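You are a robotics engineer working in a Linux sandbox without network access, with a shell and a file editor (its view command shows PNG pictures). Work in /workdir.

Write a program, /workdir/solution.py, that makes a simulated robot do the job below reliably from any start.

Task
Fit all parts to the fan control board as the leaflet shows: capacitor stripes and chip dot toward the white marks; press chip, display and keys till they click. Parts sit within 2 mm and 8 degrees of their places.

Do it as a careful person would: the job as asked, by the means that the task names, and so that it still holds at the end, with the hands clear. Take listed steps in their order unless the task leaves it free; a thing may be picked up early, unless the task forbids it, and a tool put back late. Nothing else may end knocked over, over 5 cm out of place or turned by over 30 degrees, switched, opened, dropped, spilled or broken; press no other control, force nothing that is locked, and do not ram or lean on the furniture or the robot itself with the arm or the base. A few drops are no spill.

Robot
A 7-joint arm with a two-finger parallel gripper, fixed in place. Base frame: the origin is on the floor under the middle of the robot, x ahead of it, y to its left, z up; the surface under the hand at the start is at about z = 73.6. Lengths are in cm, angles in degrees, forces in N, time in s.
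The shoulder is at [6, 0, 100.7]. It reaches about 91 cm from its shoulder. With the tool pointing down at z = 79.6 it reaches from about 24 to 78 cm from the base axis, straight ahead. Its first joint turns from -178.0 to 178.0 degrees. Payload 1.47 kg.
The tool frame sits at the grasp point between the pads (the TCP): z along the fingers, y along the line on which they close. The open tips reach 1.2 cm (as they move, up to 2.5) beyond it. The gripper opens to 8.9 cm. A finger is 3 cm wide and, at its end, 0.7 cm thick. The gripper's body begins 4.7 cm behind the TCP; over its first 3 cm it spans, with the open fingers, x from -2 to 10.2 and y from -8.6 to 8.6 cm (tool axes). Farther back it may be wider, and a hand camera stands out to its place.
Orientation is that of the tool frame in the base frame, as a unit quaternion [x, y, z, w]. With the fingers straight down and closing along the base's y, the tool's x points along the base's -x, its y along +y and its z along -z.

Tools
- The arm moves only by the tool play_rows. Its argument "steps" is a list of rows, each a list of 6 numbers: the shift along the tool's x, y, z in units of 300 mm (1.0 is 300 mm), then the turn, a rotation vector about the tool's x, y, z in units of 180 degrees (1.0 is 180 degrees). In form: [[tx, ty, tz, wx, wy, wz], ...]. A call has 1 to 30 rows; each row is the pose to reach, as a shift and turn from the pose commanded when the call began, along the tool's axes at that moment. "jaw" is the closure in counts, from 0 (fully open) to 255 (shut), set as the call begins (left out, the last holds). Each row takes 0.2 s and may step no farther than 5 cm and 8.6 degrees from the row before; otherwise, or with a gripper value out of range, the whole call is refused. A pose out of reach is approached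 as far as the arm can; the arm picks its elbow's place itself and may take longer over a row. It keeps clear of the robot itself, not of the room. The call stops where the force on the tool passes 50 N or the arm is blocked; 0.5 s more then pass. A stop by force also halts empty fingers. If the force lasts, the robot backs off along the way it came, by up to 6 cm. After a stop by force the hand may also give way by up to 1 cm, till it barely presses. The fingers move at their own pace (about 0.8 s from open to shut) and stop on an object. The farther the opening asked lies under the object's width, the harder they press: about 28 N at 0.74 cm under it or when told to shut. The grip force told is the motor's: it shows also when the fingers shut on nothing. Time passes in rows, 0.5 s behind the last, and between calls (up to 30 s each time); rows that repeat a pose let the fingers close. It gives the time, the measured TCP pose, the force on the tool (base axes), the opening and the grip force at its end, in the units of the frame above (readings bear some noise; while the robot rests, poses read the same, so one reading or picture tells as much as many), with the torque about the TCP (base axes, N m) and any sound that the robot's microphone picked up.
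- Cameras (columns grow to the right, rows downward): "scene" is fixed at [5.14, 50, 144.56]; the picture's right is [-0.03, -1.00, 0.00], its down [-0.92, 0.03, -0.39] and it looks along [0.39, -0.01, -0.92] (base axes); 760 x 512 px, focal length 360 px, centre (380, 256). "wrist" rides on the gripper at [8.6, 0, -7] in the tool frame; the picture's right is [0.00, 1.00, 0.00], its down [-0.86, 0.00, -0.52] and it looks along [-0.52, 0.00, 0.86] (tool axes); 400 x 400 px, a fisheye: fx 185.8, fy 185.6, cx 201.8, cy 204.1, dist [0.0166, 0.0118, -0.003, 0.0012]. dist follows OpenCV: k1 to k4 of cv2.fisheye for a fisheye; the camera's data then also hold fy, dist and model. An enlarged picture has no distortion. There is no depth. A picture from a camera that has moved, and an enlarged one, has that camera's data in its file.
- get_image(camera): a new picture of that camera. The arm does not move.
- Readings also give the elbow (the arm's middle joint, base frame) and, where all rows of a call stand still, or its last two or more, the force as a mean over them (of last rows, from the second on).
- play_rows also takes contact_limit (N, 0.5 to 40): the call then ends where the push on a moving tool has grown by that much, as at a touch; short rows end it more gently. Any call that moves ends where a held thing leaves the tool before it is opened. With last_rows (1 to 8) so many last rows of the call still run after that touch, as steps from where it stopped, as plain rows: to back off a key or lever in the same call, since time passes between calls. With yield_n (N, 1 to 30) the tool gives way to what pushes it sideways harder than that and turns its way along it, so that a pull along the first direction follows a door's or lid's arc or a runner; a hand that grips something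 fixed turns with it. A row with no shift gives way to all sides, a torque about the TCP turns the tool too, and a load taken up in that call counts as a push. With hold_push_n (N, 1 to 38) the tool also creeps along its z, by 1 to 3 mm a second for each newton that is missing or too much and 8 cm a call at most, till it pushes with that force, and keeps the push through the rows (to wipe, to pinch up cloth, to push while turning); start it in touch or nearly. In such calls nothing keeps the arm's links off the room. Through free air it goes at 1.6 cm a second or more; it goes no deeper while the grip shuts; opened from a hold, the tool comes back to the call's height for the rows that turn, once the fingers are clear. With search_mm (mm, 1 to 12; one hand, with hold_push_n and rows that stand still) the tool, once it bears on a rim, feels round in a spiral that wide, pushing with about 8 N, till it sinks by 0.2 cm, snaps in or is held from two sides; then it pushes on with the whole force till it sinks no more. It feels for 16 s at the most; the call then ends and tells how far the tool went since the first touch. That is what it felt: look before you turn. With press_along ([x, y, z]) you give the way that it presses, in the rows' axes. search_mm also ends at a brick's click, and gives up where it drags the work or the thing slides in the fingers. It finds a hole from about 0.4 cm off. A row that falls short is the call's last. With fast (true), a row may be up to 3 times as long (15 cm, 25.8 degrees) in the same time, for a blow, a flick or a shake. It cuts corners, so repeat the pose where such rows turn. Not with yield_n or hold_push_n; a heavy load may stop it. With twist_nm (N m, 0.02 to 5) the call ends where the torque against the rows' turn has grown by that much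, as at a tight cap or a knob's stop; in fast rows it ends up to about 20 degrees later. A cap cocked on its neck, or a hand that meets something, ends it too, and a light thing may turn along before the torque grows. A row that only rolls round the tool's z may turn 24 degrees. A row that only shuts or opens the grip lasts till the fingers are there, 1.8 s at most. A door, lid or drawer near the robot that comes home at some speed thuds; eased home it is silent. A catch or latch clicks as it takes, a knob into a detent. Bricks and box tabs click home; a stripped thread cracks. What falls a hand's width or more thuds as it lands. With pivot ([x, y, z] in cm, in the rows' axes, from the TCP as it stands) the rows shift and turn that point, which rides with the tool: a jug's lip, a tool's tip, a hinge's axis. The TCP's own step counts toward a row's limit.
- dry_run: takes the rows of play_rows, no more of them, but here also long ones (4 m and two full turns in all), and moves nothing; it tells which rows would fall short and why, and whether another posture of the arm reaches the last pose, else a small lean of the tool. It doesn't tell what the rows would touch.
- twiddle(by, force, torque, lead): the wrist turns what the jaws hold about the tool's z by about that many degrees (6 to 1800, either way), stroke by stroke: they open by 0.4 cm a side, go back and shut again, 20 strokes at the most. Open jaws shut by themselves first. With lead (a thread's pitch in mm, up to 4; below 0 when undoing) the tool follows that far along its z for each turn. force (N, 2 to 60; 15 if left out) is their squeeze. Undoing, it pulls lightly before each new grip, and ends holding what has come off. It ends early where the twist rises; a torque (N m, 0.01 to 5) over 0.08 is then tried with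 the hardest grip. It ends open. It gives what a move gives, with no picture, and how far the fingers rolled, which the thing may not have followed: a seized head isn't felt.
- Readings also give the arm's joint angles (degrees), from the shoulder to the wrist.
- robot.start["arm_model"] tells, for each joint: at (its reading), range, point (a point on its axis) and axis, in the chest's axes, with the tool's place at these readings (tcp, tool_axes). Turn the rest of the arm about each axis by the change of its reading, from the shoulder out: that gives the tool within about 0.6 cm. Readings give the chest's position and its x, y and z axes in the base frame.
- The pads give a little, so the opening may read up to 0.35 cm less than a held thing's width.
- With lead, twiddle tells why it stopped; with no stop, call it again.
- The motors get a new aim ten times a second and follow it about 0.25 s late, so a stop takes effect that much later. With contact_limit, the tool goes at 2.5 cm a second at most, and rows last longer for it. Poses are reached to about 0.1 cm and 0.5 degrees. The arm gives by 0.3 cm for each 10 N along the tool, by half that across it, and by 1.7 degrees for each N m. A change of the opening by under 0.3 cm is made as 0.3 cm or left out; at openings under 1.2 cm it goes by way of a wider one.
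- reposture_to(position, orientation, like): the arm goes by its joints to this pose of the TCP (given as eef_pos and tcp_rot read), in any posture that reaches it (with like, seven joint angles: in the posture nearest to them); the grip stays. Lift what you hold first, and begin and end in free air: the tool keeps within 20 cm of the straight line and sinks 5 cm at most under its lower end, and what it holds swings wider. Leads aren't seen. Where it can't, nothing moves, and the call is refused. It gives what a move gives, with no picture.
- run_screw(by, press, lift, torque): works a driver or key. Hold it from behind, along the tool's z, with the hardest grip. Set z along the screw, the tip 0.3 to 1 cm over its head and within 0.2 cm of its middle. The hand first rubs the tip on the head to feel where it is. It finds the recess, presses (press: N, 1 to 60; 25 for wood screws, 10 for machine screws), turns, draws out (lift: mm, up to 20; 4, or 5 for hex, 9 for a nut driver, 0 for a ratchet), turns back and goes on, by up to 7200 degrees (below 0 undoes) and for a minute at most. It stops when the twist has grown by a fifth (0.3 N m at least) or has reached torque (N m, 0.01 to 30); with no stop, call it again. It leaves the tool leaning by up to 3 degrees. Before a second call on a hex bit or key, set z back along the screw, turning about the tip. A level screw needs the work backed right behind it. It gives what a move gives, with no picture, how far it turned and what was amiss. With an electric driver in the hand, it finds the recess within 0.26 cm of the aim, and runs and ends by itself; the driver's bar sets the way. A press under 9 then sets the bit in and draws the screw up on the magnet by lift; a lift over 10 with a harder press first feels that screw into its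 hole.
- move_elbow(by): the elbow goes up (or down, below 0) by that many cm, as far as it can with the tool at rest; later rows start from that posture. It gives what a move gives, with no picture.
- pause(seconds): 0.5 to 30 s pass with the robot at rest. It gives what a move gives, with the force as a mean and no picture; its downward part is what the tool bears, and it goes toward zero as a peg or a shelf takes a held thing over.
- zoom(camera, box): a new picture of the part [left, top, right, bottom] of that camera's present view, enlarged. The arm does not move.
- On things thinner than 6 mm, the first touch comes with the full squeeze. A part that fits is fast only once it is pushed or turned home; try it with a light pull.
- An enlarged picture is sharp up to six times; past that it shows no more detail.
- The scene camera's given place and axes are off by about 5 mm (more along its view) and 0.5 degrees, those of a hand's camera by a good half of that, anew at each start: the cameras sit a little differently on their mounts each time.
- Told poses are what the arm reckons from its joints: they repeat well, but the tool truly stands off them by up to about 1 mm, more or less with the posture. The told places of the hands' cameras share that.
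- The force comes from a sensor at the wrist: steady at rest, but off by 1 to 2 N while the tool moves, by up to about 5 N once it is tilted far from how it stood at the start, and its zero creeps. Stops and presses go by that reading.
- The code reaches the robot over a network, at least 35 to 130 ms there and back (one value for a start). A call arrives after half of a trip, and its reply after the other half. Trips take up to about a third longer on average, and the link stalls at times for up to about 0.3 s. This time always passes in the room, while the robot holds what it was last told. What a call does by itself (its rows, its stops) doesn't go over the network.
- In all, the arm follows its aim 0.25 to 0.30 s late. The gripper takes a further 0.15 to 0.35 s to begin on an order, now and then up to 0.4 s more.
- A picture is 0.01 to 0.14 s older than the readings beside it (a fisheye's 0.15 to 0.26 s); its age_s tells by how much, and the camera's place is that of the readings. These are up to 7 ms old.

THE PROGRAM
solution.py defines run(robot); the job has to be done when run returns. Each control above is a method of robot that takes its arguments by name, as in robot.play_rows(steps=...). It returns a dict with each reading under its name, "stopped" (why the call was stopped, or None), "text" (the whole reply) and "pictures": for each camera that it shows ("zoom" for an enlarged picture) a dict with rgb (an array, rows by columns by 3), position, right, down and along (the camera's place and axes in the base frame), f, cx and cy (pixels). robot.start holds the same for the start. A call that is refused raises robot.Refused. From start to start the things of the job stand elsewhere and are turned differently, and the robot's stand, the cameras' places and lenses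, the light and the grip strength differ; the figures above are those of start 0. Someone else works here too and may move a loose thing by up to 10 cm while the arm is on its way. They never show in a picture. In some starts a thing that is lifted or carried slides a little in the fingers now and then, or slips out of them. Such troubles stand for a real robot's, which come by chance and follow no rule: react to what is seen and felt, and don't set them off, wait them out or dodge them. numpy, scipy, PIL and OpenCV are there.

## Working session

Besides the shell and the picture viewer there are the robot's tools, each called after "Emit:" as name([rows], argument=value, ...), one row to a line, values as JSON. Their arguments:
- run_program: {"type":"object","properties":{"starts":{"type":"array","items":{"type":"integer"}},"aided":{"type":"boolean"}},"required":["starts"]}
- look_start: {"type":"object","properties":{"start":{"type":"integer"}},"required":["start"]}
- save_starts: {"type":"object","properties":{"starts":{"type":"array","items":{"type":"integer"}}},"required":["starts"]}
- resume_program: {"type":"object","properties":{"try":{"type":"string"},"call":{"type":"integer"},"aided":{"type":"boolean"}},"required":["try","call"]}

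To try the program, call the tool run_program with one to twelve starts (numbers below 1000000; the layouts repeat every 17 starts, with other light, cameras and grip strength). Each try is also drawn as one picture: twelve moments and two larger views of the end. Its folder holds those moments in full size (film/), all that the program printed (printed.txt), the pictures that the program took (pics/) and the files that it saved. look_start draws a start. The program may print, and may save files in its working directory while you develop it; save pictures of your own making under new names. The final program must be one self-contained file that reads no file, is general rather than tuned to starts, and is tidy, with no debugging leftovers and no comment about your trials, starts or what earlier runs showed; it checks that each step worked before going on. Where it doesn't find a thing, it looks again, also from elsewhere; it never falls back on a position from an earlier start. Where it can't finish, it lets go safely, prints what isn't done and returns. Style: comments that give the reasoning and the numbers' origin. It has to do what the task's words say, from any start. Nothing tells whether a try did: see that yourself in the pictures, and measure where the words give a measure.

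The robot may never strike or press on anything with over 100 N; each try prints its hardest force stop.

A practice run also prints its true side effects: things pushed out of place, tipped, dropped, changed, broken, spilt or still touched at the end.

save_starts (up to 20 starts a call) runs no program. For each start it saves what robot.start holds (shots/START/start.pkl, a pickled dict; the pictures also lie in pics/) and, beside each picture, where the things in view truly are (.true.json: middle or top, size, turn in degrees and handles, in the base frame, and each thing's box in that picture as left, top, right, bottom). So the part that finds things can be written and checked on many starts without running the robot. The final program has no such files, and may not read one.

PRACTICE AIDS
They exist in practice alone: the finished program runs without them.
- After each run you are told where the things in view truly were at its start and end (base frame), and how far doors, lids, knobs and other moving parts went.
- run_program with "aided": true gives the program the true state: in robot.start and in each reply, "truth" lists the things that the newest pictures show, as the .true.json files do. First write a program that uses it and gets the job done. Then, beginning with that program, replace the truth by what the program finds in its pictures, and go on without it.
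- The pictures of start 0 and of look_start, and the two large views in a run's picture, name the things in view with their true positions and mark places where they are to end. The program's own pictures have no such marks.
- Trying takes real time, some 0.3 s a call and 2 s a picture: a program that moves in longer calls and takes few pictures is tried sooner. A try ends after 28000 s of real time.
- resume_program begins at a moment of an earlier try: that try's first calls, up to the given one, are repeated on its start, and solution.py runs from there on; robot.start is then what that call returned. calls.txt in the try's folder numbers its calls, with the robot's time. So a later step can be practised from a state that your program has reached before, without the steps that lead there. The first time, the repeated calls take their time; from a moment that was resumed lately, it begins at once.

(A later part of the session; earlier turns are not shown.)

```bash
cd /workdir && cat src/80_lookout.py
```

```text
# ---------------------------------------------------------------------------
# Looking around
# ---------------------------------------------------------------------------

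TABLE_HEIGHT = 73.6  # as the robot's description gives it; good to about 1 cm
BARE_SPOT = (1.3, 3.6, 0)  # the transformer's place, the last on the board to be filled


class Lookout:
    """Moves the camera about and keeps the world up to date."""

    def __init__(self, arm, eyes):
        self.arm, self.eyes = arm, eyes
        self.world, self.calibrated = None, False
        self.lost_at = None  # where a part that has gone missing was last

    def expect_at(self, point):
        """A part that is no longer known is first looked for here."""
        self.lost_at, self.world.patches = point, [self.world.patch_around(point, 2.8)]

    def go(self, tool):
        self.arm.travel(tool, self.world.bodies())

    def station(self, eye, point, **choices):
        """Takes the camera to the eye; tells whether it could."""
        tool = self.eyes.vantage(eye, point, self.world.bodies(), **choices)
        if tool is not None:
            self.go(tool)
        return tool is not None

    def wide_views(self, azimuths):
        """From 34 cm over the table and close to the robot, the hand is clear of everything."""
        views = []
        here = azimuth_of(self.arm.tool[:3, 3])
        for azimuth in sorted(azimuths, reverse=bool(here > np.mean(azimuths))):
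            place = [*(SHOULDER + 38 * ring(azimuth))[:2], TABLE_HEIGHT + 34]
            self.arm.travel(pose(place, leaning(azimuth, 33)),
                            self.world.bodies() if self.world else Bodies([STAND]))
            views.append(self.eyes.zoom([50, 0, 350, 300]))
        return views

    def find_furniture(self):
        height = self.world.table[2, 3] if self.world else TABLE_HEIGHT
        views = self.wide_views([-15, 30, 75])
        try:
            found = find_furniture(views, height)
        except Trouble:
            found = find_furniture(views + self.wide_views([-45, 10, 50, 100]), height)
        world = self.world = self.world or World(*found)
        world.pads, world.board, world.leaflet, world.table = found
        world.set_height(height if self.calibrated else world.board[2, 3] - BOARD_HEIGHT)

    def sight_holes(self):
        """Aligns the board to the holes that two views show; gives these sightings."""
        world = self.world
        centres = apply(world.board, [[-6, 0, 0], [6, 0, 0]])
        views = [self.eyes.look(centre, 6.0) for centre in centres]
        found = [find_holes(view, centre, 8.0) for view, centre in zip(views, centres)]
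        yaws = np.add.outer([0, 180], np.arange(-3, 3.1, 0.5)).ravel()
        board, count = align_holes(world.board, np.vstack(found), 2.0, yaws)
        if count < 4:
            return []
        world.board = settle_board(board, np.vstack(found))
        matches = [match_holes(board, holes, 0.24) for holes in found]
        return [(view, view.project(holes[near]), HOLES[which])
                for view, holes, (near, which) in zip(views, found, matches)]

    def locate_board(self):
        """Finds the board by its holes from above, also if it was moved; gives the sightings."""
        world = self.world
        for x in (0, 0, -6, 6):
            if self.station(apply(world.board, [x, 0, 22]), world.board[:3, 3]):
                sightings = self.sight_holes()
                if sightings:
                    return sightings
            if self.station(apply(world.board, [x, 0, 36]), world.board[:3, 3]):
                height = world.table[2, 3]
                world.board = find_board([self.eyes.look(world.board[:3, 3], 28)],
                                         raised(world.board, -BOARD_HEIGHT))
                world.set_height(height)
        raise Trouble("the board's holes are not in sight")

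    def track_board(self, spot, held=(), reach=0.7):
        """Corrects the board's pose by the open holes that are in sight near a spot on it.

        Tells whether it still stands about where it stood.
        """
        world, arm = self.world, self.arm
        camera = arm.tool @ MOUNT
        holes = apply(world.board, HOLES)
        screens = Bodies([*world.furniture(), *held, (arm.tool, sum(hand_solids(arm.width)[:2], []))])
        ways = holes - camera[:3, 3]
        holes = holes[~screens.hide(camera[:3, 3], holes + 0.25 * UP, 0.2)
                      & (angle_between(ways, camera[:3, 2]) < 48) & (angle_between(ways, -UP) < 62)]
        target = apply(world.board, [*spot[:2], 0])
        if len(holes) > 1:
            nearest = holes[norm(holes - target, axis=1).argmin()]
            holes = holes[norm(holes - nearest, axis=1) < 6]
            centre = (holes.min(0) + holes.max(0)) / 2
            half = norm(holes - centre, axis=1).max() + 1.2
            found = find_holes(self.eyes.look(centre, half), centre, half + 1)
            board, count = align_holes(world.board, found, reach, (0, -1.5, 1.5, -3, 3))
            if count >= max(2, 0.3 * len(holes), 0.7 * len(found)):
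                world.board = settle_board(board, found)
                return True
        return False

    def feel_height(self):
        """Sets all heights by touching the bare board with the shut fingers."""
        arm, spot = self.arm, apply(self.world.board, BARE_SPOT)
        self.go(pose(spot + UP * (tip_reach(0) + 3), leaning(azimuth_of(spot))))
        if not self.track_board(BARE_SPOT, reach=1.3):
            raise Trouble("the board is not where it was seen")
        arm.set_width(0)
        arm.shift(-1.8 * UP)
        touched, height = arm.touch(-2.7 * UP), arm.tip[2]
        arm.shift(5 * UP)
        arm.set_width(FULL_WIDTH)
        if not touched:
            raise Trouble("the fingers did not meet the board")
        self.world.set_height(height - BOARD_HEIGHT)

    def calibrate(self):
        """Finds the board exactly, the camera's mounting error and its colour cast."""
        world, sightings = self.world, []
        first = self.locate_board()
        world.board = resect_board(first, world.board)
        world.set_height(world.board[2, 3] - BOARD_HEIGHT)
        self.feel_height()
        # Turning the hand parts the camera's offset from the board's; two heights give its tilt.
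        for twist, x, height in ((-150, 3, 18), (-75, -4, 27), (0, 4, 18), (75, 4, 27), (150, -3, 18)):
            if self.station(apply(world.board, [x, 0, height]), world.board[:3, 3], twists=[twist]):
                sightings += self.sight_holes()
        if len(sightings) < 6:
            raise Trouble("too few views of the board's holes")
        error, world.board = adjust_camera(sightings, world.board)
        self.eyes.error = self.eyes.error @ error
        whites = []
        for view, _, _ in sightings:
            view.set_camera(view.camera @ error)
            marks = apply(world.board, WHITE_MARKS)
            whites.append(sample(view.rgb, view.project(marks)[None])[0][view.shows(marks)])
        whites = np.vstack(whites)
        # The darkest marks are those least likely to be burnt out.
        white = np.median(whites[whites.sum(1) <= np.percentile(whites.sum(1), 30)], 0)
        self.eyes.gains *= white.mean() / white
        self.calibrated = True

    def scan(self, y):
        """Views of the table at about 10 pixels per cm, from a row of stations over it."""
        bench, views = bench_frame(self.world.pads), []
        for x in np.arange(-40, 41, 20) * (1 if apply(inv(bench), self.arm.tip)[0] < 0 else -1):
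            for back in (0, 8, 16):
                if self.station(apply(bench, [x, y - back, 38]), apply(bench, [x, y + 22, 0])):
                    views += [self.eyes.zoom([u, v, u + 105, v + 105])
                              for u, v in product((52, 148, 244), (50, 146))]
                    break
        return views

    def survey(self, rows=(0,)):
        """Maps what lies about. Parts that still lie where they lay stay known."""
        world = self.world
        ahead = azimuth_of(world.board[:3, 3])
        world.clutter = find_clutter(self.wide_views([ahead - 30, ahead + 5, ahead + 40]), world)
        views = [view for y in rows for view in self.scan(y)]
        slack = [1, 1, 0.01, 0.01, 0.01, 3]
        world.pads = [refine(PAD, X, views, slack, reach=0.4) for X in world.pads]
        world.leaflet = refine(LEAFLET, world.leaflet, views, slack, reach=0.6)
        world.set_height(world.table[2, 3])
        patches = find_patches(views, world, on_board=self.lost_at is not None)
        world.things = [thing for thing in world.things if any(
            norm((patch.cells - thing.centre)[:, :2], axis=1).min() < 0.5 for patch in patches)]
        centre, spread = (world.board[:3, 3], 50) if self.lost_at is None else (self.lost_at, 20)
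        world.patches = sorted(
            (rest for patch in patches for rest in patch.apart_from(world.things)),
            key=lambda p: -p.strength / (1 + (norm((p.centre - centre)[:2]) / spread) ** 4))[:45]

    def close_views(self, patch, others=(), turned=0):
        """Views of a patch from above and from two sides, and of other patches on the way."""
        point, bodies = patch.centre, self.world.bodies()
        probes = point + ring(np.arange(0, 360, 60)) * 0.6 * patch.radius
        ways = [UP] + [UP * np.cos(np.radians(tilt)) + side * np.sin(np.radians(tilt))
                       for tilt in (20, 30, 42)
                       for side in ring(azimuth_of(point) + turned + np.arange(0, 360, 30))]
        hidden = [bodies.hide(point + 21 * way, probes, -0.1).mean() for way in ways]
        views, used = {p: [] for p in (patch, *others)}, []

        def merit(k):
            apart = min([angle_between(ways[k], way) for way in used], default=0)
            spread = sum(angle_between(ways[k], way) for way in used)
            return apart + 0.3 * spread - 0.3 * angle_between(ways[k], UP) - 80 * hidden[k]

        for _ in range(3):
            for k, distance in product(sorted(range(len(ways)), key=merit, reverse=True), (21, 28)):
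                tool = self.eyes.vantage(point + distance * ways[k], point, bodies)
                if tool is not None:
                    self.go(tool)
                    used.append(ways[k])
                    for p in views:
                        if self.eyes.frames(tool, p.centre):
                            views[p].append(self.eyes.look(p.centre, p.radius + 1.3))
                    break
        return views

    def inspect(self, patch, others=()):
        """Looks closely at a patch, and at others near it; gives the parts that were found."""
        world, found = self.world, []
        shapes = list(dict(world.open_seats()))
        for place, views in self.close_views(patch, others).items():
            if place is not patch and len(views) < 3:
                continue
            world.patches = [p for p in world.patches if p is not place]
            floors = [(height, height > world.table[2, 3] + 1)
                      for height in np.unique(place.cells[:, 2].round(3))]
            rests = place.apart_from(world.things) if views else []
            while rests and len(world.things) < 2 * len(SEATS):
                rest = rests.pop()
                match = identify(views, rest.cells, floors, world.bodies(), shapes)
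                doubtful = match.score < SURE or not match.way_is_clear
                if doubtful and match.score > 0.8 * LIKELY and len(views) < 4:
                    views += self.close_views(rest, turned=75)[rest]
                    match = identify(views, rest.cells, floors, world.bodies(), shapes)
                if match.score > LIKELY:
                    found.append(Thing(*match[:3]))
                    world.things.append(found[-1])
                    rests = rest.apart_from(world.things) if rest.strength else []
        return found

    def amiss(self):
        """Looks over the board from both ends; gives the fitted parts that no longer look right."""
        world, views, found = self.world, [], []
        for x in (-7, 7):
            if self.station(apply(world.board, [x, 0, 24]), apply(world.board, [x / 2, 0, 0])):
                views += [self.eyes.look(apply(world.board, [spot, 0, 1]), 6.5)
                          for spot in (x, -x / 4)]
        for place, (shape, seat) in world.fitted.items() if views else ():
            X, others = world.board @ seat, world.bodies()
            own = aligned(shape, X, views, others)
            lead = (print_support(shape, X, own, others)
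                    - print_support(shape, X @ spin(180), own, others))
            log('  final', shape.name, rate(shape, X, own, others), lead)
            if rate(shape, X, own, others) < SEATED or lead < -0.5:
                found.append(place)
        return found

    def find(self, shape):
        """A loose part of a shape. All others are identified too, as they may be in the way."""
        world = self.world
        for rows in ((), (0,), (-15, 0, 18)):
            if rows:
                self.find_furniture()
                self.locate_board()
                self.survey(rows)
            while world.patches and world.missing():
                likely = world.patches[:world.missing() + 2]
                patch = min(likely[:world.missing()], key=lambda p: norm(p.centre - self.arm.tip))
                world.patches.remove(patch)
                self.inspect(patch, [p for p in likely if 0 < norm(p.centre - patch.centre) < 6])
            things = [thing for thing in world.things if thing.shape is shape]
            if things:
                world.patches = []
                # One on the board goes first, then a lying one, as it needs more room to go in.
                return min(things, key=lambda thing: (
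                    not world.on_board(thing), thing.score < SURE, thing.pose[2, 2] > 0.9))
        raise Trouble(f"no {shape.name} is in sight")
```

```bash
cd /workdir && cat src/82_grips.py src/85_handler.py
```

```text
# ---------------------------------------------------------------------------
# Choosing grips. A lying part is taken with the hand leaning one way and stood up with it
# leaning the other way; where no grip suits both ends, the part is set down in between.
# ---------------------------------------------------------------------------

PLAY = 0.35        # least room between an open finger and the part
CLEARANCE = 0.13   # least room between a finger and anything else
HOVER = 5.0        # height from which the hand goes straight down
STEEPEST_LEAN = 66  # beyond this the wrist meets the table
TRANSFER = 2.0     # cost of picking a part up once more
Grip = namedtuple("Grip", "cost tool width")  # tool: its pose in the part's frame
# A pose of the part, and for each grip direction how deep the fingers can go and at what cost.
Place = namedtuple("Place", "pose depths costs")


@lru_cache(maxsize=4)
class Grips:
    """All ways to pinch a shape: directions x offsets across the fingers x depths of the tips.

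    Offsets and depths count from the part's middle.
    """

    OFFSETS, DEPTHS = np.arange(-1.2, 1.21, 0.3), np.arange(-1.2, 1.31, 0.05)

    def __init__(self, shape, roll):
        """roll: the direction of the first closing axis, which is free on a round part."""
        self.shape = shape
        points = shape.shell(0.25) - shape.middle
        frames = [leaning(roll + 90 + a) for a in range(0, 180, 15 if shape.round else 90)]
        rows = []
        for frame in frames + [turns(2, roll) @ turns(0, 90)] * bool(shape.foot == 0):
            axes, along = frame @ turns(1, np.arange(0, 360, 5)), points @ frame[:, 1]
            width, contacts = np.ptp(along), points[along > along.max() - 0.04]
            if shape.round and frame[2, 1] < 0.5:
                width = 2 * shape.half[0]
                contacts = grid([0], [0], np.linspace(-0.5, 0.5, 12) * shape.height)
            rows.append((axes, self.hold_costs(contacts, axes), np.full(len(axes), width)))
        self.axes, self.costs, self.widths = map(np.concatenate, zip(*rows))
        self.least = np.minimum.accumulate(self.costs, axis=2)

    def hold_costs(self, contacts, axes):
        """A deep bite keeps the part from slipping out, a wide contact keeps it from turning."""
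        across, deep = ((contacts @ axes[..., k].T)[..., None, None] for k in (0, 2))
        insets = np.minimum(np.float32(FINGER_WIDTH / 2 - np.abs(across - self.OFFSETS[:, None])),
                            np.float32(self.DEPTHS - deep)) - PAD_SETBACK
        shares = np.clip(insets / 0.15 + 0.5, 1e-6, 1)
        means = np.tensordot(shares / shares.sum(0), np.c_[contacts, (contacts ** 2).sum(1)], (0, 0))
        spread = np.sqrt(np.abs(means[..., 3] - (means[..., :3] ** 2).sum(-1)))
        off_centre = np.einsum("nkdi,ni->nkd", means[..., :3], axes[..., 0]) - self.OFFSETS[:, None]
        bite = insets.max(0)
        costs = (0.1 / np.clip(bite, 0.01, 0.9) ** 2 + 0.3 / (np.minimum(spread, 0.7) + 0.1)
                 + 0.2 * off_centre ** 2 + 0.1 * self.DEPTHS)
        return np.where(bite > 0.13, costs, np.inf)

    def place(self, X, floor, bodies=None, easy_lean=65):
        """How deep the fingers can go with the part at X; a lean of easy_lean costs one."""
        middle, axes = apply(X, self.shape.middle), X[:3, :3] @ self.axes
        lean = angle_between(axes[..., 2], -UP)
        x, y, z = axes[:, 2].T[..., None]
        outer = self.widths[:, None] / 2 + PLAY + FINGER_END
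        room = (middle[2] - floor - CLEARANCE + x * self.OFFSETS
                - np.abs(x) * FINGER_WIDTH / 2 - np.abs(y) * outer)
        able = (lean < STEEPEST_LEAN) & (np.abs(y[:, 0]) < 0.55)
        depths = np.where(able[:, None], room / np.maximum(-z, 0.1), -9)
        if bodies:
            # Grid points just inside the bodies stand for them, each as a ball that fills them.
            points = grid(spaced(4.5, 0.25), spaced(4.5, 0.25), np.arange(0.12, 4.5, 0.25))
            points[:, 2] += floor - middle[2]
            inside = -bodies.distance(points + middle, 0.5)
            shell = (inside > 0) & (inside < 0.26)
            points, margin = points[shell], inside[shell] + CLEARANCE
            for n in np.flatnonzero(able):
                across, out, deep = (points @ axes[n]).T
                out = np.abs(out) - self.widths[n] / 2
                # The finger grows thicker 1.7 and 3.6 cm behind its tip.
                behind = np.select([out < -margin] + [out < PLAY + t + margin for t in (0.7, 1.15, 2.4)],
                                   [99, 0, 1.7, 3.6], 99)
                hit = np.abs(across - self.OFFSETS[:, None]) < FINGER_WIDTH / 2 + margin
                depths[n] = np.minimum(depths[n], np.where(hit, deep + behind - margin, 9).min(1, initial=9))
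        return Place(X, depths, (lean / easy_lean) ** 2 + 4 * y[:, 0] ** 2)

    def between(self, a, b):
        """The grips that the fingers have room for at both places, cheapest first."""
        last = np.searchsorted(self.DEPTHS, np.minimum(a.depths, b.depths)) - 1
        costs = np.take_along_axis(self.least, last[..., None], 2)[..., 0]
        costs = np.where(last < 0, np.inf, costs + (a.costs + b.costs)[:, None])
        for n in np.argsort(costs.min(1))[:np.isfinite(costs).any(1).sum()]:
            k, width = costs[n].argmin(), self.widths[n]
            depth = self.DEPTHS[self.costs[n, k, :last[n, k] + 1].argmin()]
            tool = (pose(self.shape.middle, self.axes[n])
                    @ pose([self.OFFSETS[k], 0, depth - tip_reach(width)]))
            for side in (0, 180):
                yield Grip(costs[n, k], tool @ spin(side), width)


def effort(tool, width, bodies):
    """The strain of working at a tool pose and above it; infinite if the arm can't."""
    total, postures = 0.0, []
    for T in (tool, raised(tool, HOVER)):
        joints, strain = best_posture(T)
        if np.isinf(strain):
            return np.inf
        gap = body_gap(bodies, T, width + 2 * PLAY, joints)
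        if gap < 0.4 or finger_gap(bodies, T, width + 2 * PLAY) < -0.05:
            return np.inf
        total += 0.4 * strain + 0.2 / gap
        postures.append(joints[3:])
    return total if np.ptp(postures, axis=0).max() < 40 else np.inf


class Planner:
    """Plans the next move of one loose part toward its seat."""

    def __init__(self, world, thing, seat):
        self.world, self.thing, self.bodies = world, thing, world.bodies(but=thing)
        self.floor = world.floor(thing.centre)[0]
        shape, X = thing.shape, thing.pose
        roll = round(heading(X[2]) + 90) if shape.round and abs(X[2, 2]) < 0.98 else 0
        self.grips = Grips(shape, roll)
        self.seats = [world.board @ pose(seat) @ spin(a) for a in range(0, 360, shape.period or 90)]
        # A drum lies on any line of its side; those under a closing axis are the useful ones.
        self.rests = [X @ spin(heading(X[2]) - 15 * round(heading(X[2]) / 15) - roll)
                      if shape.round and abs(X[2, 2]) < 0.1 else X
                      for X, upset in shape.rests if upset > 9.5 or shape.round]
        self.releases = list(self.rests)
        if shape in (WHITE_KEY, RED_KEY, BUZZER):
            # These are too squat to be turned 90 degrees between fingers 3 cm wide. They are
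            # let go some 20 degrees short of that, well past their balance, and tip the rest.
            def tilted(angle):
                axes = turns(0, -angle) @ turns(2, -roll)
                return pose(-UP * (shape.shell(0.25) @ axes[2]).min(), axes)

            self.rests += [tilted(0), tilted(90)]
            self.releases += [tilted(25), tilted(110)]

    def best_grip(self, a, b, fixed):
        """The best grip between two places; the arm is only tried at the fixed ones."""
        best = Grip(np.inf, None, None)
        ground = Bodies([(pose(), TABLE.hull)])
        for grip in self.grips.between(a, b):
            if grip.cost + 0.2 >= best.cost:
                break
            cost = grip.cost
            for place in (a, b):
                tool = place.pose @ grip.tool
                if any(place is other for other in fixed):
                    cost += effort(tool, grip.width, self.bodies) if cost < best.cost else 0
                elif ground.distance(apply(tool, hand_points(4.0)[1])).min() < 0.8:
                    cost = np.inf
            best = min(best, grip._replace(cost=cost), key=lambda entry: entry.cost)
        return best

    def plan(self):
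        """The grip to take, and the pose to set the part down in (None: it goes to its seat).

        Flat parts can only be turned over if they are let go a little above the table.
        """
        return self.search(0.0) or self.search(0.7) or self.haul()

    def search(self, drop):
        thing, grips = self.thing, self.grips
        start = grips.place(thing.pose, self.floor, self.bodies)
        lift = 0.1 * (thing.shape in CLICKING)  # these are let go before they are home
        fixed = [start] + [grips.place(raised(X, lift), self.world.board[2, 3], self.bodies, 38)
                           for X in self.seats]
        sources = fixed + [grips.place(X, 0.0) for X in self.rests]
        places = fixed + [grips.place(raised(X, drop), 0.0) for X in self.releases]
        first_rest = len(fixed)

        @lru_cache(maxsize=None)
        def hoped(i, j):
            return next(grips.between(sources[i], places[j]), Grip(np.inf, None, None)).cost

        @lru_cache(maxsize=None)
        def proven(i, j):
            return self.best_grip(sources[i], places[j], fixed)

        # Best first: a way is costed by the fingers alone, and by the arm only once it leads.
        queue = [(0.0, False, (0,))]
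        for _ in range(400):
            if not queue:
                break
            cost, checked, way = heappop(queue)
            legs = list(zip(way, way[1:]))
            if np.isinf(cost):
                break
            if not 0 < way[-1] < first_rest:
                for j in range(1 if legs or thing.roll_known else first_rest,
                               len(places) if len(legs) < 2 else first_rest):
                    heappush(queue, (cost + TRANSFER + hoped(way[-1], j), False, (*way, j)))
            elif not checked:
                heappush(queue, (sum(TRANSFER + proven(*leg).cost for leg in legs), True, way))
            elif len(legs) == 1:
                return proven(*legs[0]), None
            else:
                release, rest = places[way[1]].pose, sources[way[1]].pose
                first, second = proven(*legs[0]), proven(*legs[1])
                target = self.stage(release, [first, second._replace(tool=inv(release) @ rest @ second.tool)])
                if target is not None:
                    return first, target
        return None

    def pinches(self):
        """Grips with level jaws on whatever faces, edges or rims lie opposite each other."""
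        thing = self.thing
        shape, room = thing.shape, thing.centre[2] - self.floor - CLEARANCE
        points = shape.shell(0.12)
        on_pin, points = points[:, 2] < -0.1, apply(thing.pose, points) - thing.centre
        first = heading(thing.pose[:3, np.abs(thing.pose[2, :3]).argmin()])
        for azimuth, lean, offset, short in product(
                first + np.arange(0, 360, 10), range(0, 51, 5), Grips.OFFSETS, (0, 0.3, 0.6)):
            axes = leaning(azimuth, lean)
            x, _, z = axes[2]
            depth = (room + x * (offset - FINGER_WIDTH / 2)) / -z - short
            across, out, deep = (points @ axes).T
            inset = np.minimum(FINGER_WIDTH / 2 - np.abs(across - offset), depth - deep)
            low, high = out[inset > -0.15].min(initial=0), out[inset > -0.15].max(initial=0)
            a, b = ((np.abs(out - end) < 0.03) & (inset > 0.25) for end in (low, high))
            if a.any() and b.any() and high - low > 1:
                skew = np.hypot(across[a, None] - across[b], deep[a, None] - deep[b]).min()
                cost = (10 * skew / (high - low) + 0.4 / min(inset[a].max(), inset[b].max())
                        + 0.5 * abs(across[a | b].mean()) + on_pin[a | b].any() + (lean / 65) ** 2)
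                tool = (inv(thing.pose) @ pose(thing.centre, axes)
                        @ pose([offset, (low + high) / 2, depth - tip_reach(high - low)]))
                yield from (Grip(cost, tool @ spin(side), high - low) for side in (0, 180))

    def haul(self):
        """A part that lies too far out or too hemmed in is first fetched, as it lies, to an open spot."""
        thing, best = self.thing, Grip(7.0, None, None)
        for grip in sorted(self.pinches(), key=lambda entry: entry.cost):
            if grip.cost < best.cost:
                cost = grip.cost + effort(thing.pose @ grip.tool, grip.width, self.bodies)
                best = min(best, grip._replace(cost=cost), key=lambda entry: entry.cost)
        target = self.stage(raised(thing.pose, -self.floor), [best]) if best.width else None
        if target is None:
            raise Trouble(f"no grip suits the {thing.shape.name}")
        return best, target

    @cached_property
    def free_spots(self):
        """Open places on the table, well within reach and away from its edge, best first."""
        world = self.world
        spots = table_plan(world, 2.0)[3:-3, 3:-3].reshape(-1, 3)
        reach = norm((spots - SHOULDER)[:, :2], axis=1)
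        spots = spots[(reach > 36) & (reach < 66)]
        above = Bodies(world.furniture()[1:] + world.loose(but=self.thing))
        room = above.distance(spots + 0.3 * UP, 8.0)
        merit = room - 0.08 * norm(spots - self.thing.centre, axis=1) - 99 * (room < 3.5)
        found = []
        while len(found) < 10 and merit.max() > -50:
            found.append(spots[merit.argmax()])
            merit[norm(spots - found[-1], axis=1) < 6] = -99
        return found

    def stage(self, rest, grips):
        """A pose on the table, in the given rest, at which the arm can work with all the grips."""
        best = (np.inf, None)
        for rank, spot in enumerate(self.free_spots):
            for yaw in range(0, 360, 20):
                X = spin(yaw) @ rest
                X[:3, 3] += spot - apply(X, self.thing.shape.middle) * [1, 1, 0]
                cost = 0.1 * rank
                for grip in grips:
                    cost += effort(X @ grip.tool, grip.width + 1, self.bodies) if cost < best[0] else 0
                best = min(best, (cost, X), key=lambda entry: entry[0])
            if best[0] < 0.1 * rank + 0.5 * len(grips):
                break
        return best[1]


# ---------------------------------------------------------------------------
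# Picking up and setting down
# ---------------------------------------------------------------------------

SQUEEZE = 0.75  # the opening is asked this far under the part's width, for the full grip


def sliding_axes(tool):
    """Level along the pads, across them, and upward along them."""
    y = tool[:3, 1]
    z = unit(UP - y * y[2])
    return np.c_[np.cross(y, z), y, z]


def above(tool, height):
    """The tool drawn up along its pads, so that the fingers keep clear of the part between them."""
    return pose(sliding_axes(tool)[:, 2] * height) @ tool


def fit_held(shape, X, views, axes):
    """The pose of a part between the pads, from a picture and the pose that it had before.

    One picture tells little of distance and tilt. So these change only if that fits clearly
    better, and the part has also turned or shifted across the line of sight.
    """
    middle = apply(X, shape.middle)
    sight = rot(swing(UP, middle - views[0].eye))
    same = refine(shape, X, views, [0.1, 0.1, 0.003, 0.1, 0.1, 0.5], sight)
    starts = [pose(middle + axes @ [x, 0, z], rot(axes[:, 1] * turn)) @ pose(-middle) @ X
              for x, z, turn in product((-0.3, 0, 0.3), (-0.3, 0, 0.3), (-15, 0, 15))]
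    slid = max((refine(shape, Y, views, [0.15, 0.03, 0.15, 0.5, 8, 0.5], axes, reach=0.15)
                for Y in starts), key=lambda Y: edge_support(shape, Y, views))
    across = norm(((apply(slid, shape.middle) - middle) @ sight)[:2])
    moved = across > 0.12 or norm(rotvec(slid @ inv(X))) > 3
    better = edge_support(shape, slid, views) > 1.15 * edge_support(shape, same, views)
    return slid if moved and better else same


class Handler:
    """Takes a part, keeps track of how it sits in the fingers, and lets it go."""

    def __init__(self, lookout):
        self.lookout, self.arm, self.eyes = lookout, lookout.arm, lookout.eyes
        self.shape = self.grip = None  # of the held part
        self.taken_at = None           # the tool's pose when it was picked up

    @property
    def world(self):
        return self.lookout.world

    @property
    def load_pose(self):
        return self.arm.tool @ inv(self.grip.tool)

    def opening(self, tool, width, bodies):
        """The widest of a few openings for which the fingers have room to spare."""
        needed = min(CLEARANCE, finger_gap(bodies, tool, width + 2 * PLAY)) - 0.05
        plays = [p for p in (0.8, 0.55) if all(finger_gap(bodies, tool, width + 2 * q) > needed
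                                               for q in (0.6, p + 0.2))]
        return width + 2 * max(plays, default=PLAY)

    def lower(self, tool, pace=2.5):
        if not self.arm.move(tool, pace=pace, contact_limit=6):
            raise Trouble(f"stopped on the way down ({self.arm.stopped})")

    def confirm(self, thing):
        """Checks that a part still lies in front of the fingers, and corrects its place."""
        shape, others = thing.shape, self.world.bodies()
        views = [self.eyes.look(thing.centre, shape.radius + 1)]
        X = refine(shape, thing.pose, views, [0.15, 0.15, 0.01, 0.01, 0.01, 3], others=others)
        if rate(shape, X, views, others) < 0.8 * LIKELY and edge_support(shape, X, views, others) < SURE:
            raise Trouble("it is not where it was seen")
        thing.pose = X

    def pick(self, thing, grip):
        arm, bodies = self.arm, self.world.bodies(but=thing)
        opening = self.opening(thing.pose @ grip.tool, grip.width, bodies)
        arm.set_width(opening)
        self.lookout.go(above(thing.pose @ grip.tool, HOVER))
        # Whatever happens from here on, the part has to be looked for anew.
        self.world.things.remove(thing)
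        self.lookout.expect_at(thing.centre)
        self.confirm(thing)
        tool = self.taken_at = thing.pose @ grip.tool
        self.lower(above(tool, 2.5))
        self.lower(above(tool, 0.4))
        arm.move(tool, pace=0.15, contact_limit=3)
        arm.set_width(grip.width - SQUEEZE)
        if abs(arm.width - grip.width) > 0.4:
            arm.set_width(opening)
            raise Trouble("the fingers missed it")
        self.shape, self.grip = thing.shape, grip._replace(width=arm.width)
        # The fingers centre the part; along the pads it stays where it lay.
        offset = apply(inv(tool), arm.tool[:3, 3]) * [1, 0, 1]
        self.note_load(arm.tool @ pose(-offset) @ inv(grip.tool))
        arm.shift(UP, pace=0.3, rest=0)
        arm.shift((HOVER - 1) * UP)
        self.look_at_load()

    def note_load(self, X):
        self.grip = self.grip._replace(tool=inv(X) @ self.arm.tool)
        self.arm.load = apply(inv(self.grip.tool), self.shape.shell(0.6))

    def note_empty(self):
        self.shape, self.arm.load = None, np.zeros((0, 3))

    def holding(self):
        """Empty fingers go on shutting, and their force dies away."""
        self.arm.settle()
        if self.shape and self.arm.grip_force < 3:
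            self.note_empty()
            self.lookout.lost_at = self.arm.tip
        return self.shape is not None

    def look_at_load(self):
        """Measures how the held part sits; it may have slid or turned between the pads."""
        if not self.holding():
            raise Trouble("it slipped out of the fingers")
        shape, X = self.shape, self.load_pose
        views = [self.eyes.look(apply(X, shape.middle), shape.radius + 1)]
        self.note_load(fit_held(shape, X, views, sliding_axes(self.arm.tool)))

    def let_go(self):
        """Opens as far as there is room and draws the fingers out."""
        arm = self.arm
        self.lookout.expect_at(apply(self.load_pose, self.shape.middle))
        self.note_empty()
        arm.set_width(self.opening(arm.tool, arm.width, self.world.bodies()))
        arm.shift(sliding_axes(arm.tool)[:, 2] * HOVER, pace=1.5)

    def release_at(self, tool):
        """Lowers the held part toward a tool pose till it touches, and lets it go."""
        if self.arm.move(raised(tool, 0.7), contact_limit=4):
            self.arm.touch(-1.0 * UP, 2.5)
        self.let_go()

    def set_down(self, X):
        self.lookout.go(raised(X @ self.grip.tool, HOVER))
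        self.look_at_load()
        self.release_at(X @ self.grip.tool)

    def put_back(self):
        """Returns the held part to where it came from; failing that, to what lies below."""
        try:
            self.lookout.go(raised(self.taken_at, HOVER))
            self.release_at(self.taken_at)
        except Trouble:
            self.arm.shift(-40 * UP, contact_limit=3)
            self.let_go()
```

```bash
cd /workdir && cat src/90_fitter.py src/45_identify.py
```

```text
# ---------------------------------------------------------------------------
# Fitting. The board slides at 3 N, so a part is never rubbed over it to find its holes:
# it is borne down lightly, and lifted again if it does not sink.
# ---------------------------------------------------------------------------

def aims(shape):
    """Small shifts and turns with which to try a part in its seat, likeliest first.

    A hole takes a pin from 0.1 cm off. Only a round part's roll can be several degrees out.
    """
    shifts = [0 * UP, *0.14 * ring(np.arange(0, 360, 60)), *0.26 * ring(np.arange(30, 360, 60))]
    rolls = (0, 10, -10, 20, -20) if shape.round and shape.pins else (0,)
    pairs = sorted(product(shifts, rolls), key=lambda aim: np.hypot(norm(aim[0]), aim[1] / 150))
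    return [pose(shift) @ spin(roll) for shift, roll in pairs[:13]]


class Fitter(Handler):
    """Seats are poses in the board's frame, so they follow the board when it is found anew."""

    def best_seat(self, place):
        """Of the poses in which the held part fits its place, the easiest for the arm."""
        seats = [pose(place) @ spin(roll) for roll in range(0, 360, self.shape.period or 30)]
        bodies = self.world.bodies()
        efforts = [effort(self.over(seat, 0.15), self.grip.width, bodies) for seat in seats]
        if np.isinf(min(efforts)):
            raise Trouble("held like this, it cannot reach its seat")
        return seats[np.argmin(efforts)]

    def over(self, seat, height):
        """The tool's pose that holds the part at a height over a seat."""
        return raised(self.world.board @ seat @ self.grip.tool, height)

    def offset(self, seat, X):
        return apply(inv(self.world.board @ seat), X[:3, 3])

    def approach(self, place):
        """Brings the held part close over its place, wherever the board now stands; gives the seat."""
        for last in (False, True):
            seat = self.best_seat(place)
            self.lookout.go(self.over(seat, HOVER))
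            self.look_at_load()
            if self.lookout.track_board(place, [(self.load_pose, self.shape.hull)]) or last:
                break
            self.lookout.locate_board()
        self.lower(self.over(seat, 1.6))
        self.look_at_load()
        self.best_seat(place)  # it may have slid on the way
        self.lower(self.over(seat, 0.9))
        return seat

    def tap(self, seat, height):
        """Bears the held part lightly down toward a height over a seat; gives the height reached."""
        self.arm.move(self.over(seat, height + 0.7), pace=0.4)
        self.arm.zero = self.arm.force
        self.arm.move(self.over(seat, height), pace=0.15)
        log('   tap', self.offset(seat, self.load_pose), self.arm.force - self.arm.zero)
        return self.offset(seat, self.load_pose)[2]

    def enter(self, seat):
        """Feels the held part into its holes; tells whether it sank."""
        arm, shape = self.arm, self.shape

        def sunk():
            return rim - self.offset(seat, self.load_pose)[2]

        # A first touch beside the holes tells how high the part stands when it is not in.
        across = unit(arm.tool[:3, 1] * [1, 1, 0]) @ self.world.board[:3, :3]
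        rim = np.clip(self.tap(pose(0.33 * across) @ seat, 0.1 if shape.pins else 0.03), 0.3, 0.8)
        # Pins go in by 0.5 cm, and what has to click goes 0.25 cm before that.
        enough = 0.26 if shape.pins else 0.15
        for aim in aims(shape):
            arm.ease(0.4)
            if arm.bearing < -1.5:  # the holes hold it fast, and the board would come along
                arm.shift(-0.4 * UP)
                return True
            self.tap(seat @ aim, rim - 0.42)
            # A relay's pins are tight from the start. Others are only helped once they are part
            # way in: pushed while on the surface, a part turns between the pads.
            if sunk() < enough and (shape is RELAY or sunk() > 0.42 * enough):
                arm.push(26 if arm.tool[2, 2] < -0.93 and not shape.round else 12,
                         lambda: sunk() > enough + 0.03 or arm.clicked)
                log('   pushed', self.offset(seat, self.load_pose), arm.force - arm.zero)
                self.look_at_load()
                if angle_between(self.load_pose[:3, 2], UP) > 6:
                    break
            if sunk() >= enough or arm.clicked:
                arm.ease()
                log('   eased', self.offset(seat, self.load_pose), arm.force - arm.zero)
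                return True
        arm.ease(0.4)
        return False

    def insert(self, place):
        """Leaves the held part standing in its holes; gives its seat."""
        self.arm.clicked = False
        for _ in range(2):
            seat = self.approach(place)
            if self.enter(seat):
                self.let_go()
                return seat
            self.arm.shift(HOVER * UP)
        raise Trouble("it does not go into its holes")

    def pressing_tool(self, top):
        """A free tool pose with the shut finger tips on a point; upright if the arm allows."""
        bodies = self.world.bodies()
        for lean in (0, 12, -12, 25, -25):
            tools = [pose(top, leaning(azimuth_of(top) + yaw) @ turns(0, lean))
                     @ pose([0, -0.6 * np.sign(lean), -tip_reach(0)]) for yaw in range(0, 360, 30)]
            efforts = [effort(T, -2 * PLAY, bodies) - min(finger_gap(bodies, T, 0), 0.6) for T in tools]
            if min(efforts) < np.inf:
                return tools[np.argmin(efforts)]
        raise Trouble("the fingers cannot get at its top")

    def check_seat(self, shape, seat):
        """The camera has to show the part standing in its seat."""
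        X, others = self.world.board @ seat, self.world.bodies()
        views = [self.eyes.look(apply(X, shape.middle), shape.radius + 1)]
        Y = refine(shape, X, views, [0.1, 0.1, 0.3, 3, 3, 3], others=others, reach=0.15)
        log('   seat', self.offset(seat, Y), shape.misfit(X, Y), rate(shape, Y, views, others), truth(shape, Y, X))
        dump_world(self.world, f'e{views[0].n:03d}', shape=shape.name, seat=seat)
        if rate(shape, Y, views, others) < SEATED or shape.misfit(X, Y) > 8:
            raise Trouble("it does not stand in its seat")

    def press(self, shape, seat):
        """Presses a part home with the shut fingers, and checks the height of its top."""
        arm, world = self.arm, self.world
        tool = inv(world.board) @ self.pressing_tool(apply(world.board @ seat, UP * shape.height))
        self.lookout.go(raised(world.board @ tool, HOVER))
        self.lookout.track_board(seat[:3, 3], [(world.board @ seat, shape.hull)])
        self.check_seat(shape, seat)
        tool = world.board @ tool

        def proud():
            return arm.tool[2, 3] - tool[2, 3]

        arm.set_width(0)
        self.lower(raised(tool, 1.6))
        self.lower(raised(tool, 0.6))
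        arm.zero = arm.force
        arm.touch(-0.8 * UP)
        log('   top', arm.tool[:3, 3] - tool[:3, 3])
        # Push fits take up to 35 N; the robot stops by itself at 50.
        arm.push(40, lambda: proud() < -0.3 or (
            arm.clicked and arm.bearing > 8 if shape in CLICKING else proud() < 0.08 and arm.bearing > 22))
        height = proud()
        log('   pressed', arm.tool[:3, 3] - tool[:3, 3], arm.force - arm.zero, arm.clicked)
        arm.ease(0.1)
        arm.shift(HOVER * UP)
        if abs(height) > (0.1 if shape in CLICKING and not arm.clicked else 0.2):
            raise Trouble(f"after pressing, its top is {height:+.2f} cm off")

    def stands_in(self, thing, place):
        """The seat in which a part that was taken for loose already stands, if any."""
        shape = thing.shape
        for roll in range(0, 360, shape.period or 360):
            seat = pose(place) @ spin(roll)
            fits = shape.misfit(self.world.board @ seat, thing.pose) < 10 or not thing.roll_known
            if fits and np.abs(self.offset(seat, thing.pose)).max() < 0.25:
                return seat
        return None

    def advance(self, shape, place):
        """Takes a part of this shape one move nearer to its place, or home."""
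        world, thing = self.world, self.lookout.find(shape)
        if shape is DISPLAY:
            # It reads the same either way up, and is taken to lie upright for the worker.
            frame = world.board if world.on_board(thing) else world.table
            thing.pose = thing.pose @ spin(180 * (thing.pose[:3, 0] @ frame[:3, 0] < 0))
        seat = self.stands_in(thing, place)
        if seat is None:
            grip, rest = Planner(world, thing, place).plan()
            self.pick(thing, grip)
            if rest is not None:
                self.set_down(rest)
                return
            seat = self.insert(place)
        else:
            world.things.remove(thing)
        self.press(shape, seat)
        world.fitted[place], world.patches = (shape, seat), []

    def fit(self, shape, place):
        """Tells whether a place got its part. After a trouble the hand is got clear and empty."""
        troubles = 0
        for _ in range(16):
            try:
                self.advance(shape, place)
            except Trouble as trouble:
                print(f"{shape.name}: {trouble}")
                troubles += 1
                if self.arm.tip[2] < self.world.board[2, 3] + HOVER - 1:
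                    self.arm.shift(HOVER * UP)
                if self.holding():
                    self.put_back()
            if place in self.world.fitted or troubles > 5:
                break
        return place in self.world.fitted

    def prepare(self):
        for _ in range(3):
            try:
                self.lookout.find_furniture()
                self.lookout.calibrate()
                self.lookout.survey()
                return True
            except Trouble as trouble:
                print(f"Looking around: {trouble}")
        return False

    def work(self):
        """Follows the leaflet as far as it can; gives the seats that stay open."""
        if not self.prepare():
            return SEATS
        world = self.world
        if all(self.fit(*seat) for seat in world.open_seats()):
            for place in self.lookout.amiss():
                shape, seat = world.fitted.pop(place)
                self.lookout.expect_at(apply(world.board @ seat, shape.middle))
                self.fit(shape, place)
        return world.open_seats()


def run(robot):
    arm = Arm(robot)
    left = Fitter(Lookout(arm, Eyes(arm))).work()
    print("Not fitted: " + ", ".join(shape.name for shape, _ in left) if left
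          else "All parts are fitted.")


# ---------------------------------------------------------------------------
# Telling which part lies somewhere, and how
# ---------------------------------------------------------------------------

# Each colour's tones (brightness against the picture's median) and their spreads.
COLOURS = {
    "black": ((-1.0, 0.02, 0.02), (0.35, 0.06, 0.10)),
    "iron": ((-0.7, 0.05, -0.03), (0.40, 0.10, 0.13)),
    "grey": ((-0.4, -0.01, 0.07), (0.33, 0.05, 0.07)),
    "glass": ((-0.4, 0.03, 0.05), (0.60, 0.06, 0.07)),
    "metal": ((-0.35, 0.01, -0.01), (0.50, 0.06, 0.08)),
    "silver": ((0.15, 0.0, 0.04), (0.30, 0.06, 0.08)),
    "white": ((0.1, 0.05, -0.03), (0.35, 0.08, 0.07)),
    "red": ((-0.7, 0.95, 0.02), (0.35, 0.25, 0.20)),
    "copper": ((-1.15, 0.76, -0.5), (0.40, 0.22, 0.32)),
    "brown": ((-1.05, 0.27, -0.1), (0.35, 0.11, 0.13)),
    "yellow": ((-0.35, 0.15, -0.88), (0.40, 0.09, 0.30)),
    "green": ((-0.75, -0.53, -0.36), (0.35, 0.20, 0.15)),
    "blue": ((-0.45, -0.36, 0.52), (0.40, 0.20, 0.15)),
    "purple": ((-0.75, 0.35, 0.45), (0.35, 0.15, 0.18)),
}
SURE, LIKELY = 0.48, 0.36  # parts score over 0.5; knots, print and folds of cloth under 0.35
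SEATED = 0.22  # among its neighbours on the board a part scores over 0.3, an empty seat 0.1
Match = namedtuple("Match", "score shape pose way_is_clear", defaults=[False])


def likeness(found, colours):
    """From 1 where tones are those of the named colours, to 0."""
    mean, spread = np.array([COLOURS[name] for name in colours]).transpose(1, 0, 2)
    return 1 / (1 + ((((found - mean) / spread) ** 2).sum(-1) / 5) ** 3)


def colour_support(shape, X, views, others):
    found = [np.zeros(1)]
    for view in views:
        points, colours = shape.skin(X, view.eye)
        seen = view.shows(points, others)
        if seen.any():
            found.append(likeness(view.tones_at(points[seen]), colours[seen]))
    return np.concatenate(found).mean()


def print_support(shape, X, views, others):
    """How well the shades on the part agree with its marks: summed correlations."""
    score = 0.0
    for view, (points, shades) in product(views, shape.prints):
        seen = (view.shows(apply(X, points), others)
                & ~shape.bodies.hide(apply(inv(X), view.eye), points, -0.02))
        if seen.sum() > 10:
            found = view.tones_at(apply(X, points[seen]))[:, 0]
            expected = shades[seen] - shades[seen].mean()
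            # The 0.1 keeps mere shading from counting as a mark; a missing mark counts against.
            agreement = np.mean(found * expected) / np.hypot(found.std(), 0.1)
            score += (agreement - 0.25 * expected.std()) / shades.std()
    return score


def pin_support(shape, X, views, others):
    """Above zero if the pins show where they should, below if they are missing there."""
    score = 0.0
    for view, pin in product(views, shape.pins):
        points = pin.centre + np.outer(np.linspace(-0.2, 0.15, 6), UP)
        hidden = shape.bodies.hide(apply(inv(X), view.eye), points, 0.06)
        points = apply(X, points)
        aside = np.cross(X[:3, 2], unit(points[0] - view.eye))  # short for a pin seen end on
        left, on, right = sample(view.streaks, view.project(
            points + np.outer([-0.15, 0, 0.15], unit(aside))[:, None]))
        seen = view.shows(points, others) & ~hidden
        score += np.mean((on - np.minimum(left, right) - 0.2) * seen) * norm(aside)
    return score


def aligned(shape, X, views, others):
    """The views, each shifted to fit the part: the arm's told poses are off by up to 0.1 cm."""
    views = [copy(view) for view in views]
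    for view in views:
        sight = rot(swing(UP, X[:3, 3] - view.eye + 1e-3))
        Y = refine(shape, X, [view], [0.1, 0.1, 0.001, 0.01, 0.01, 0.01], sight, others, 0.07)
        view.set_camera(pose((X - Y)[:3, 3]) @ view.camera)
    return views


def way_round(shape, X, views, others, hard_floor):
    """The likeliest of the poses that have the same outline, and whether it clearly leads."""
    def merit(Y):
        return pin_support(shape, Y, views, others) + print_support(shape, Y, views, others)

    if shape.round and shape.pins and 0.3 < X[2, 2] < 0.95:
        # Tipped, it stands on its rim and both pins.
        return X @ spin(heading(X[2]) + 90), True
    flips = [X, X @ pose(2 * shape.middle, turns(0, 180))][:1 + shape.reversible]
    flips = [Y for Y in flips if apply(Y, UP * shape.foot)[2] > hard_floor - 0.25] or flips
    poses = [Y @ spin(roll) for Y in flips for roll in range(0, shape.period or 1, 6 if shape.round else 180)]
    merits = np.array([merit(Y) + 0.35 * Y[2, 2] for Y in poses])  # parts seldom stand on their heads
    X = poses[merits.argmax()]
    lead = merits.max() - merits[[shape.misfit(X, Y) > 15 for Y in poses]].max(initial=-9)
    if shape.round and shape.pins:
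        X = max((X @ spin(roll) for roll in np.arange(-4.5, 5, 1.5)), key=merit)
    return X, lead > 0.25 or X[2, 2] > 0.95  # upright, it shows no more from elsewhere


def stances(shape, sunk):
    """One rest for each way of lying that looks different; also with its pins sunk, if asked."""
    found = {}
    for X, _ in [(pose(), 90)] * bool(sunk) + shape.rests:
        key = np.round([X[2, 2], X[2, 3] / 2, abs(X[2, 0]) * (not shape.round)], 1)
        found.setdefault(tuple(key), X)
    return list(found.values())


class Search:
    """Slides a part's edges over views of a patch, at every yaw."""

    SCALE = 12  # pixels per cm

    def __init__(self, views, cells):
        """cells: points on the ground; the part's middle lies over one of them, or nearly."""
        self.centre = cells.mean(0) + 0.8 * UP
        reach = min(np.abs(cells - self.centre)[:, :2].max() + 0.4, 5.0)
        self.steps = round(reach * self.SCALE)
        steps = np.arange(-self.steps, self.steps + 1) / self.SCALE
        self.shifts = grid(-steps, steps, [0])[:, [1, 0, 2]]
        self.allowed = norm((self.centre + self.shifts[:, None] - cells)[..., :2], axis=2).min(1) < 0.4
        self.tones = np.array([view.tones_at(self.centre + self.shifts[self.allowed])
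                               for view in views])
        self.flats = [view.from_above(self.centre, reach + 3.5, self.SCALE) for view in views]
        self.windows = []
        for flat in self.flats:
            n = len(flat.valid)
            pixels = grid(range(n), range(n))[:, ::-1].reshape(n, n, 2)
            slopes = np.array([flat.slope_across(pixels, np.tile(normal[:2], (n, 1)))
                               for normal in ring(np.arange(8) * 22.5)], np.float32) ** 2
            maps = [blur(m * flat.valid, 0.7) for m in slopes / (slopes + (4 * flat.grain) ** 2)]
            self.windows.append(np.lib.stride_tricks.sliding_window_view(
                np.array(maps), [len(steps)] * 2, (1, 2)))

    def may_be(self, shape):
        """Whether 0.15 square cm of the patch have the colour of the part's bulk."""
        colour = max(shape.solids, key=lambda solid: solid.half.prod()).colour
        return (likeness(self.tones, [colour]) > 0.6).sum(1).mean() > 0.15 * self.SCALE ** 2

    def slide(self, shape, X):
        total = count = 0
        for flat, windows in zip(self.flats, self.windows):
            points, tangents = shape.edges(X, flat.eye)
            points, tangents = (a[::len(a) // 100 + 1] for a in (points, tangents))
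            pixels = flat.project(points)
            ways = heading((flat.project(points + 0.01 * tangents) - pixels).T)
            u, v = np.clip(np.round(pixels).astype(int) - self.steps, 0, windows.shape[1] - 1).T
            total = total + windows[np.round(ways / 22.5 + 4).astype(int) % 8, v, u].sum(0)
            count += len(points)
        scores = total.ravel() * self.allowed / count
        return Match(scores.max(), shape, pose(self.shifts[scores.argmax()]) @ X)

    def matches(self, shape, floor, sunk):
        """The best rough pose for each of the part's stances."""
        for stance in stances(shape, sunk):
            span = 360 if abs(stance[2, 2]) < 0.99 else 1 if shape.round else 180
            tried = []
            for yaw in range(0, span, 9):
                X = spin(yaw) @ stance
                X[:3, 3] += [*(self.centre - apply(X, shape.middle))[:2], floor]
                tried.append(self.slide(shape, X))
            yield max(tried, key=lambda match: match.score)


def fit_lying(shape, X, views, others):
    """A part's exact pose; it may lean on something or hang in the foam, if that fits better."""
    # The two edges of a flange, 0.3 cm apart, are easily taken for each other.
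    starts = [X @ pose(UP * z) for z in ((0, -0.3, 0.3) if shape is CHOKE else (0,))]
    X = max((refine(shape, Y, views, [0.3, 0.3, 0.1, 0.01, 0.01, 8], others=others) for Y in starts),
            key=lambda Y: edge_support(shape, Y, views, others))
    free = refine(shape, X, views, [0.3, 0.3, 0.3, 10, 10, 8], others=others, reach=0.15)
    better = edge_support(shape, free, views, others) > 1.1 * edge_support(shape, X, views, others)
    return free if better and angle_between(free[2, :3], X[2, :3]) > 3 else X


def rate(shape, X, views, others):
    return edge_support(shape, X, views, others) * colour_support(shape, X, views, others) ** 0.5


def identify(views, cells, floors, others, shapes):
    """The part that a patch most likely is. floors: heights, each with whether it takes pins."""
    search = Search(views, cells)
    rough = [(match, floor - 9 * sunk) for shape in filter(search.may_be, shapes)
             for floor, sunk in floors for match in search.matches(shape, floor, sunk)]
    rough.sort(key=lambda entry: -entry[0].score * colour_support(*entry[0][1:3], views, others) ** 0.5)
    found = [Match(0.0, None, None)]
    for match, hard_floor in rough[:5]:
        shape, X = match.shape, fit_lying(match.shape, match.pose, views, others)
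        X, sure = way_round(shape, X, aligned(shape, X, views, others), others, hard_floor)
        X = fit_lying(shape, X, views, others)
        score = rate(shape, X, aligned(shape, X, views, others), others)
        found.append(Match(score * (0.9 if X[2, 2] < -0.9 else 1), shape, X, sure))  # seldom upside down
    return max(found, key=lambda match: match.score)
```

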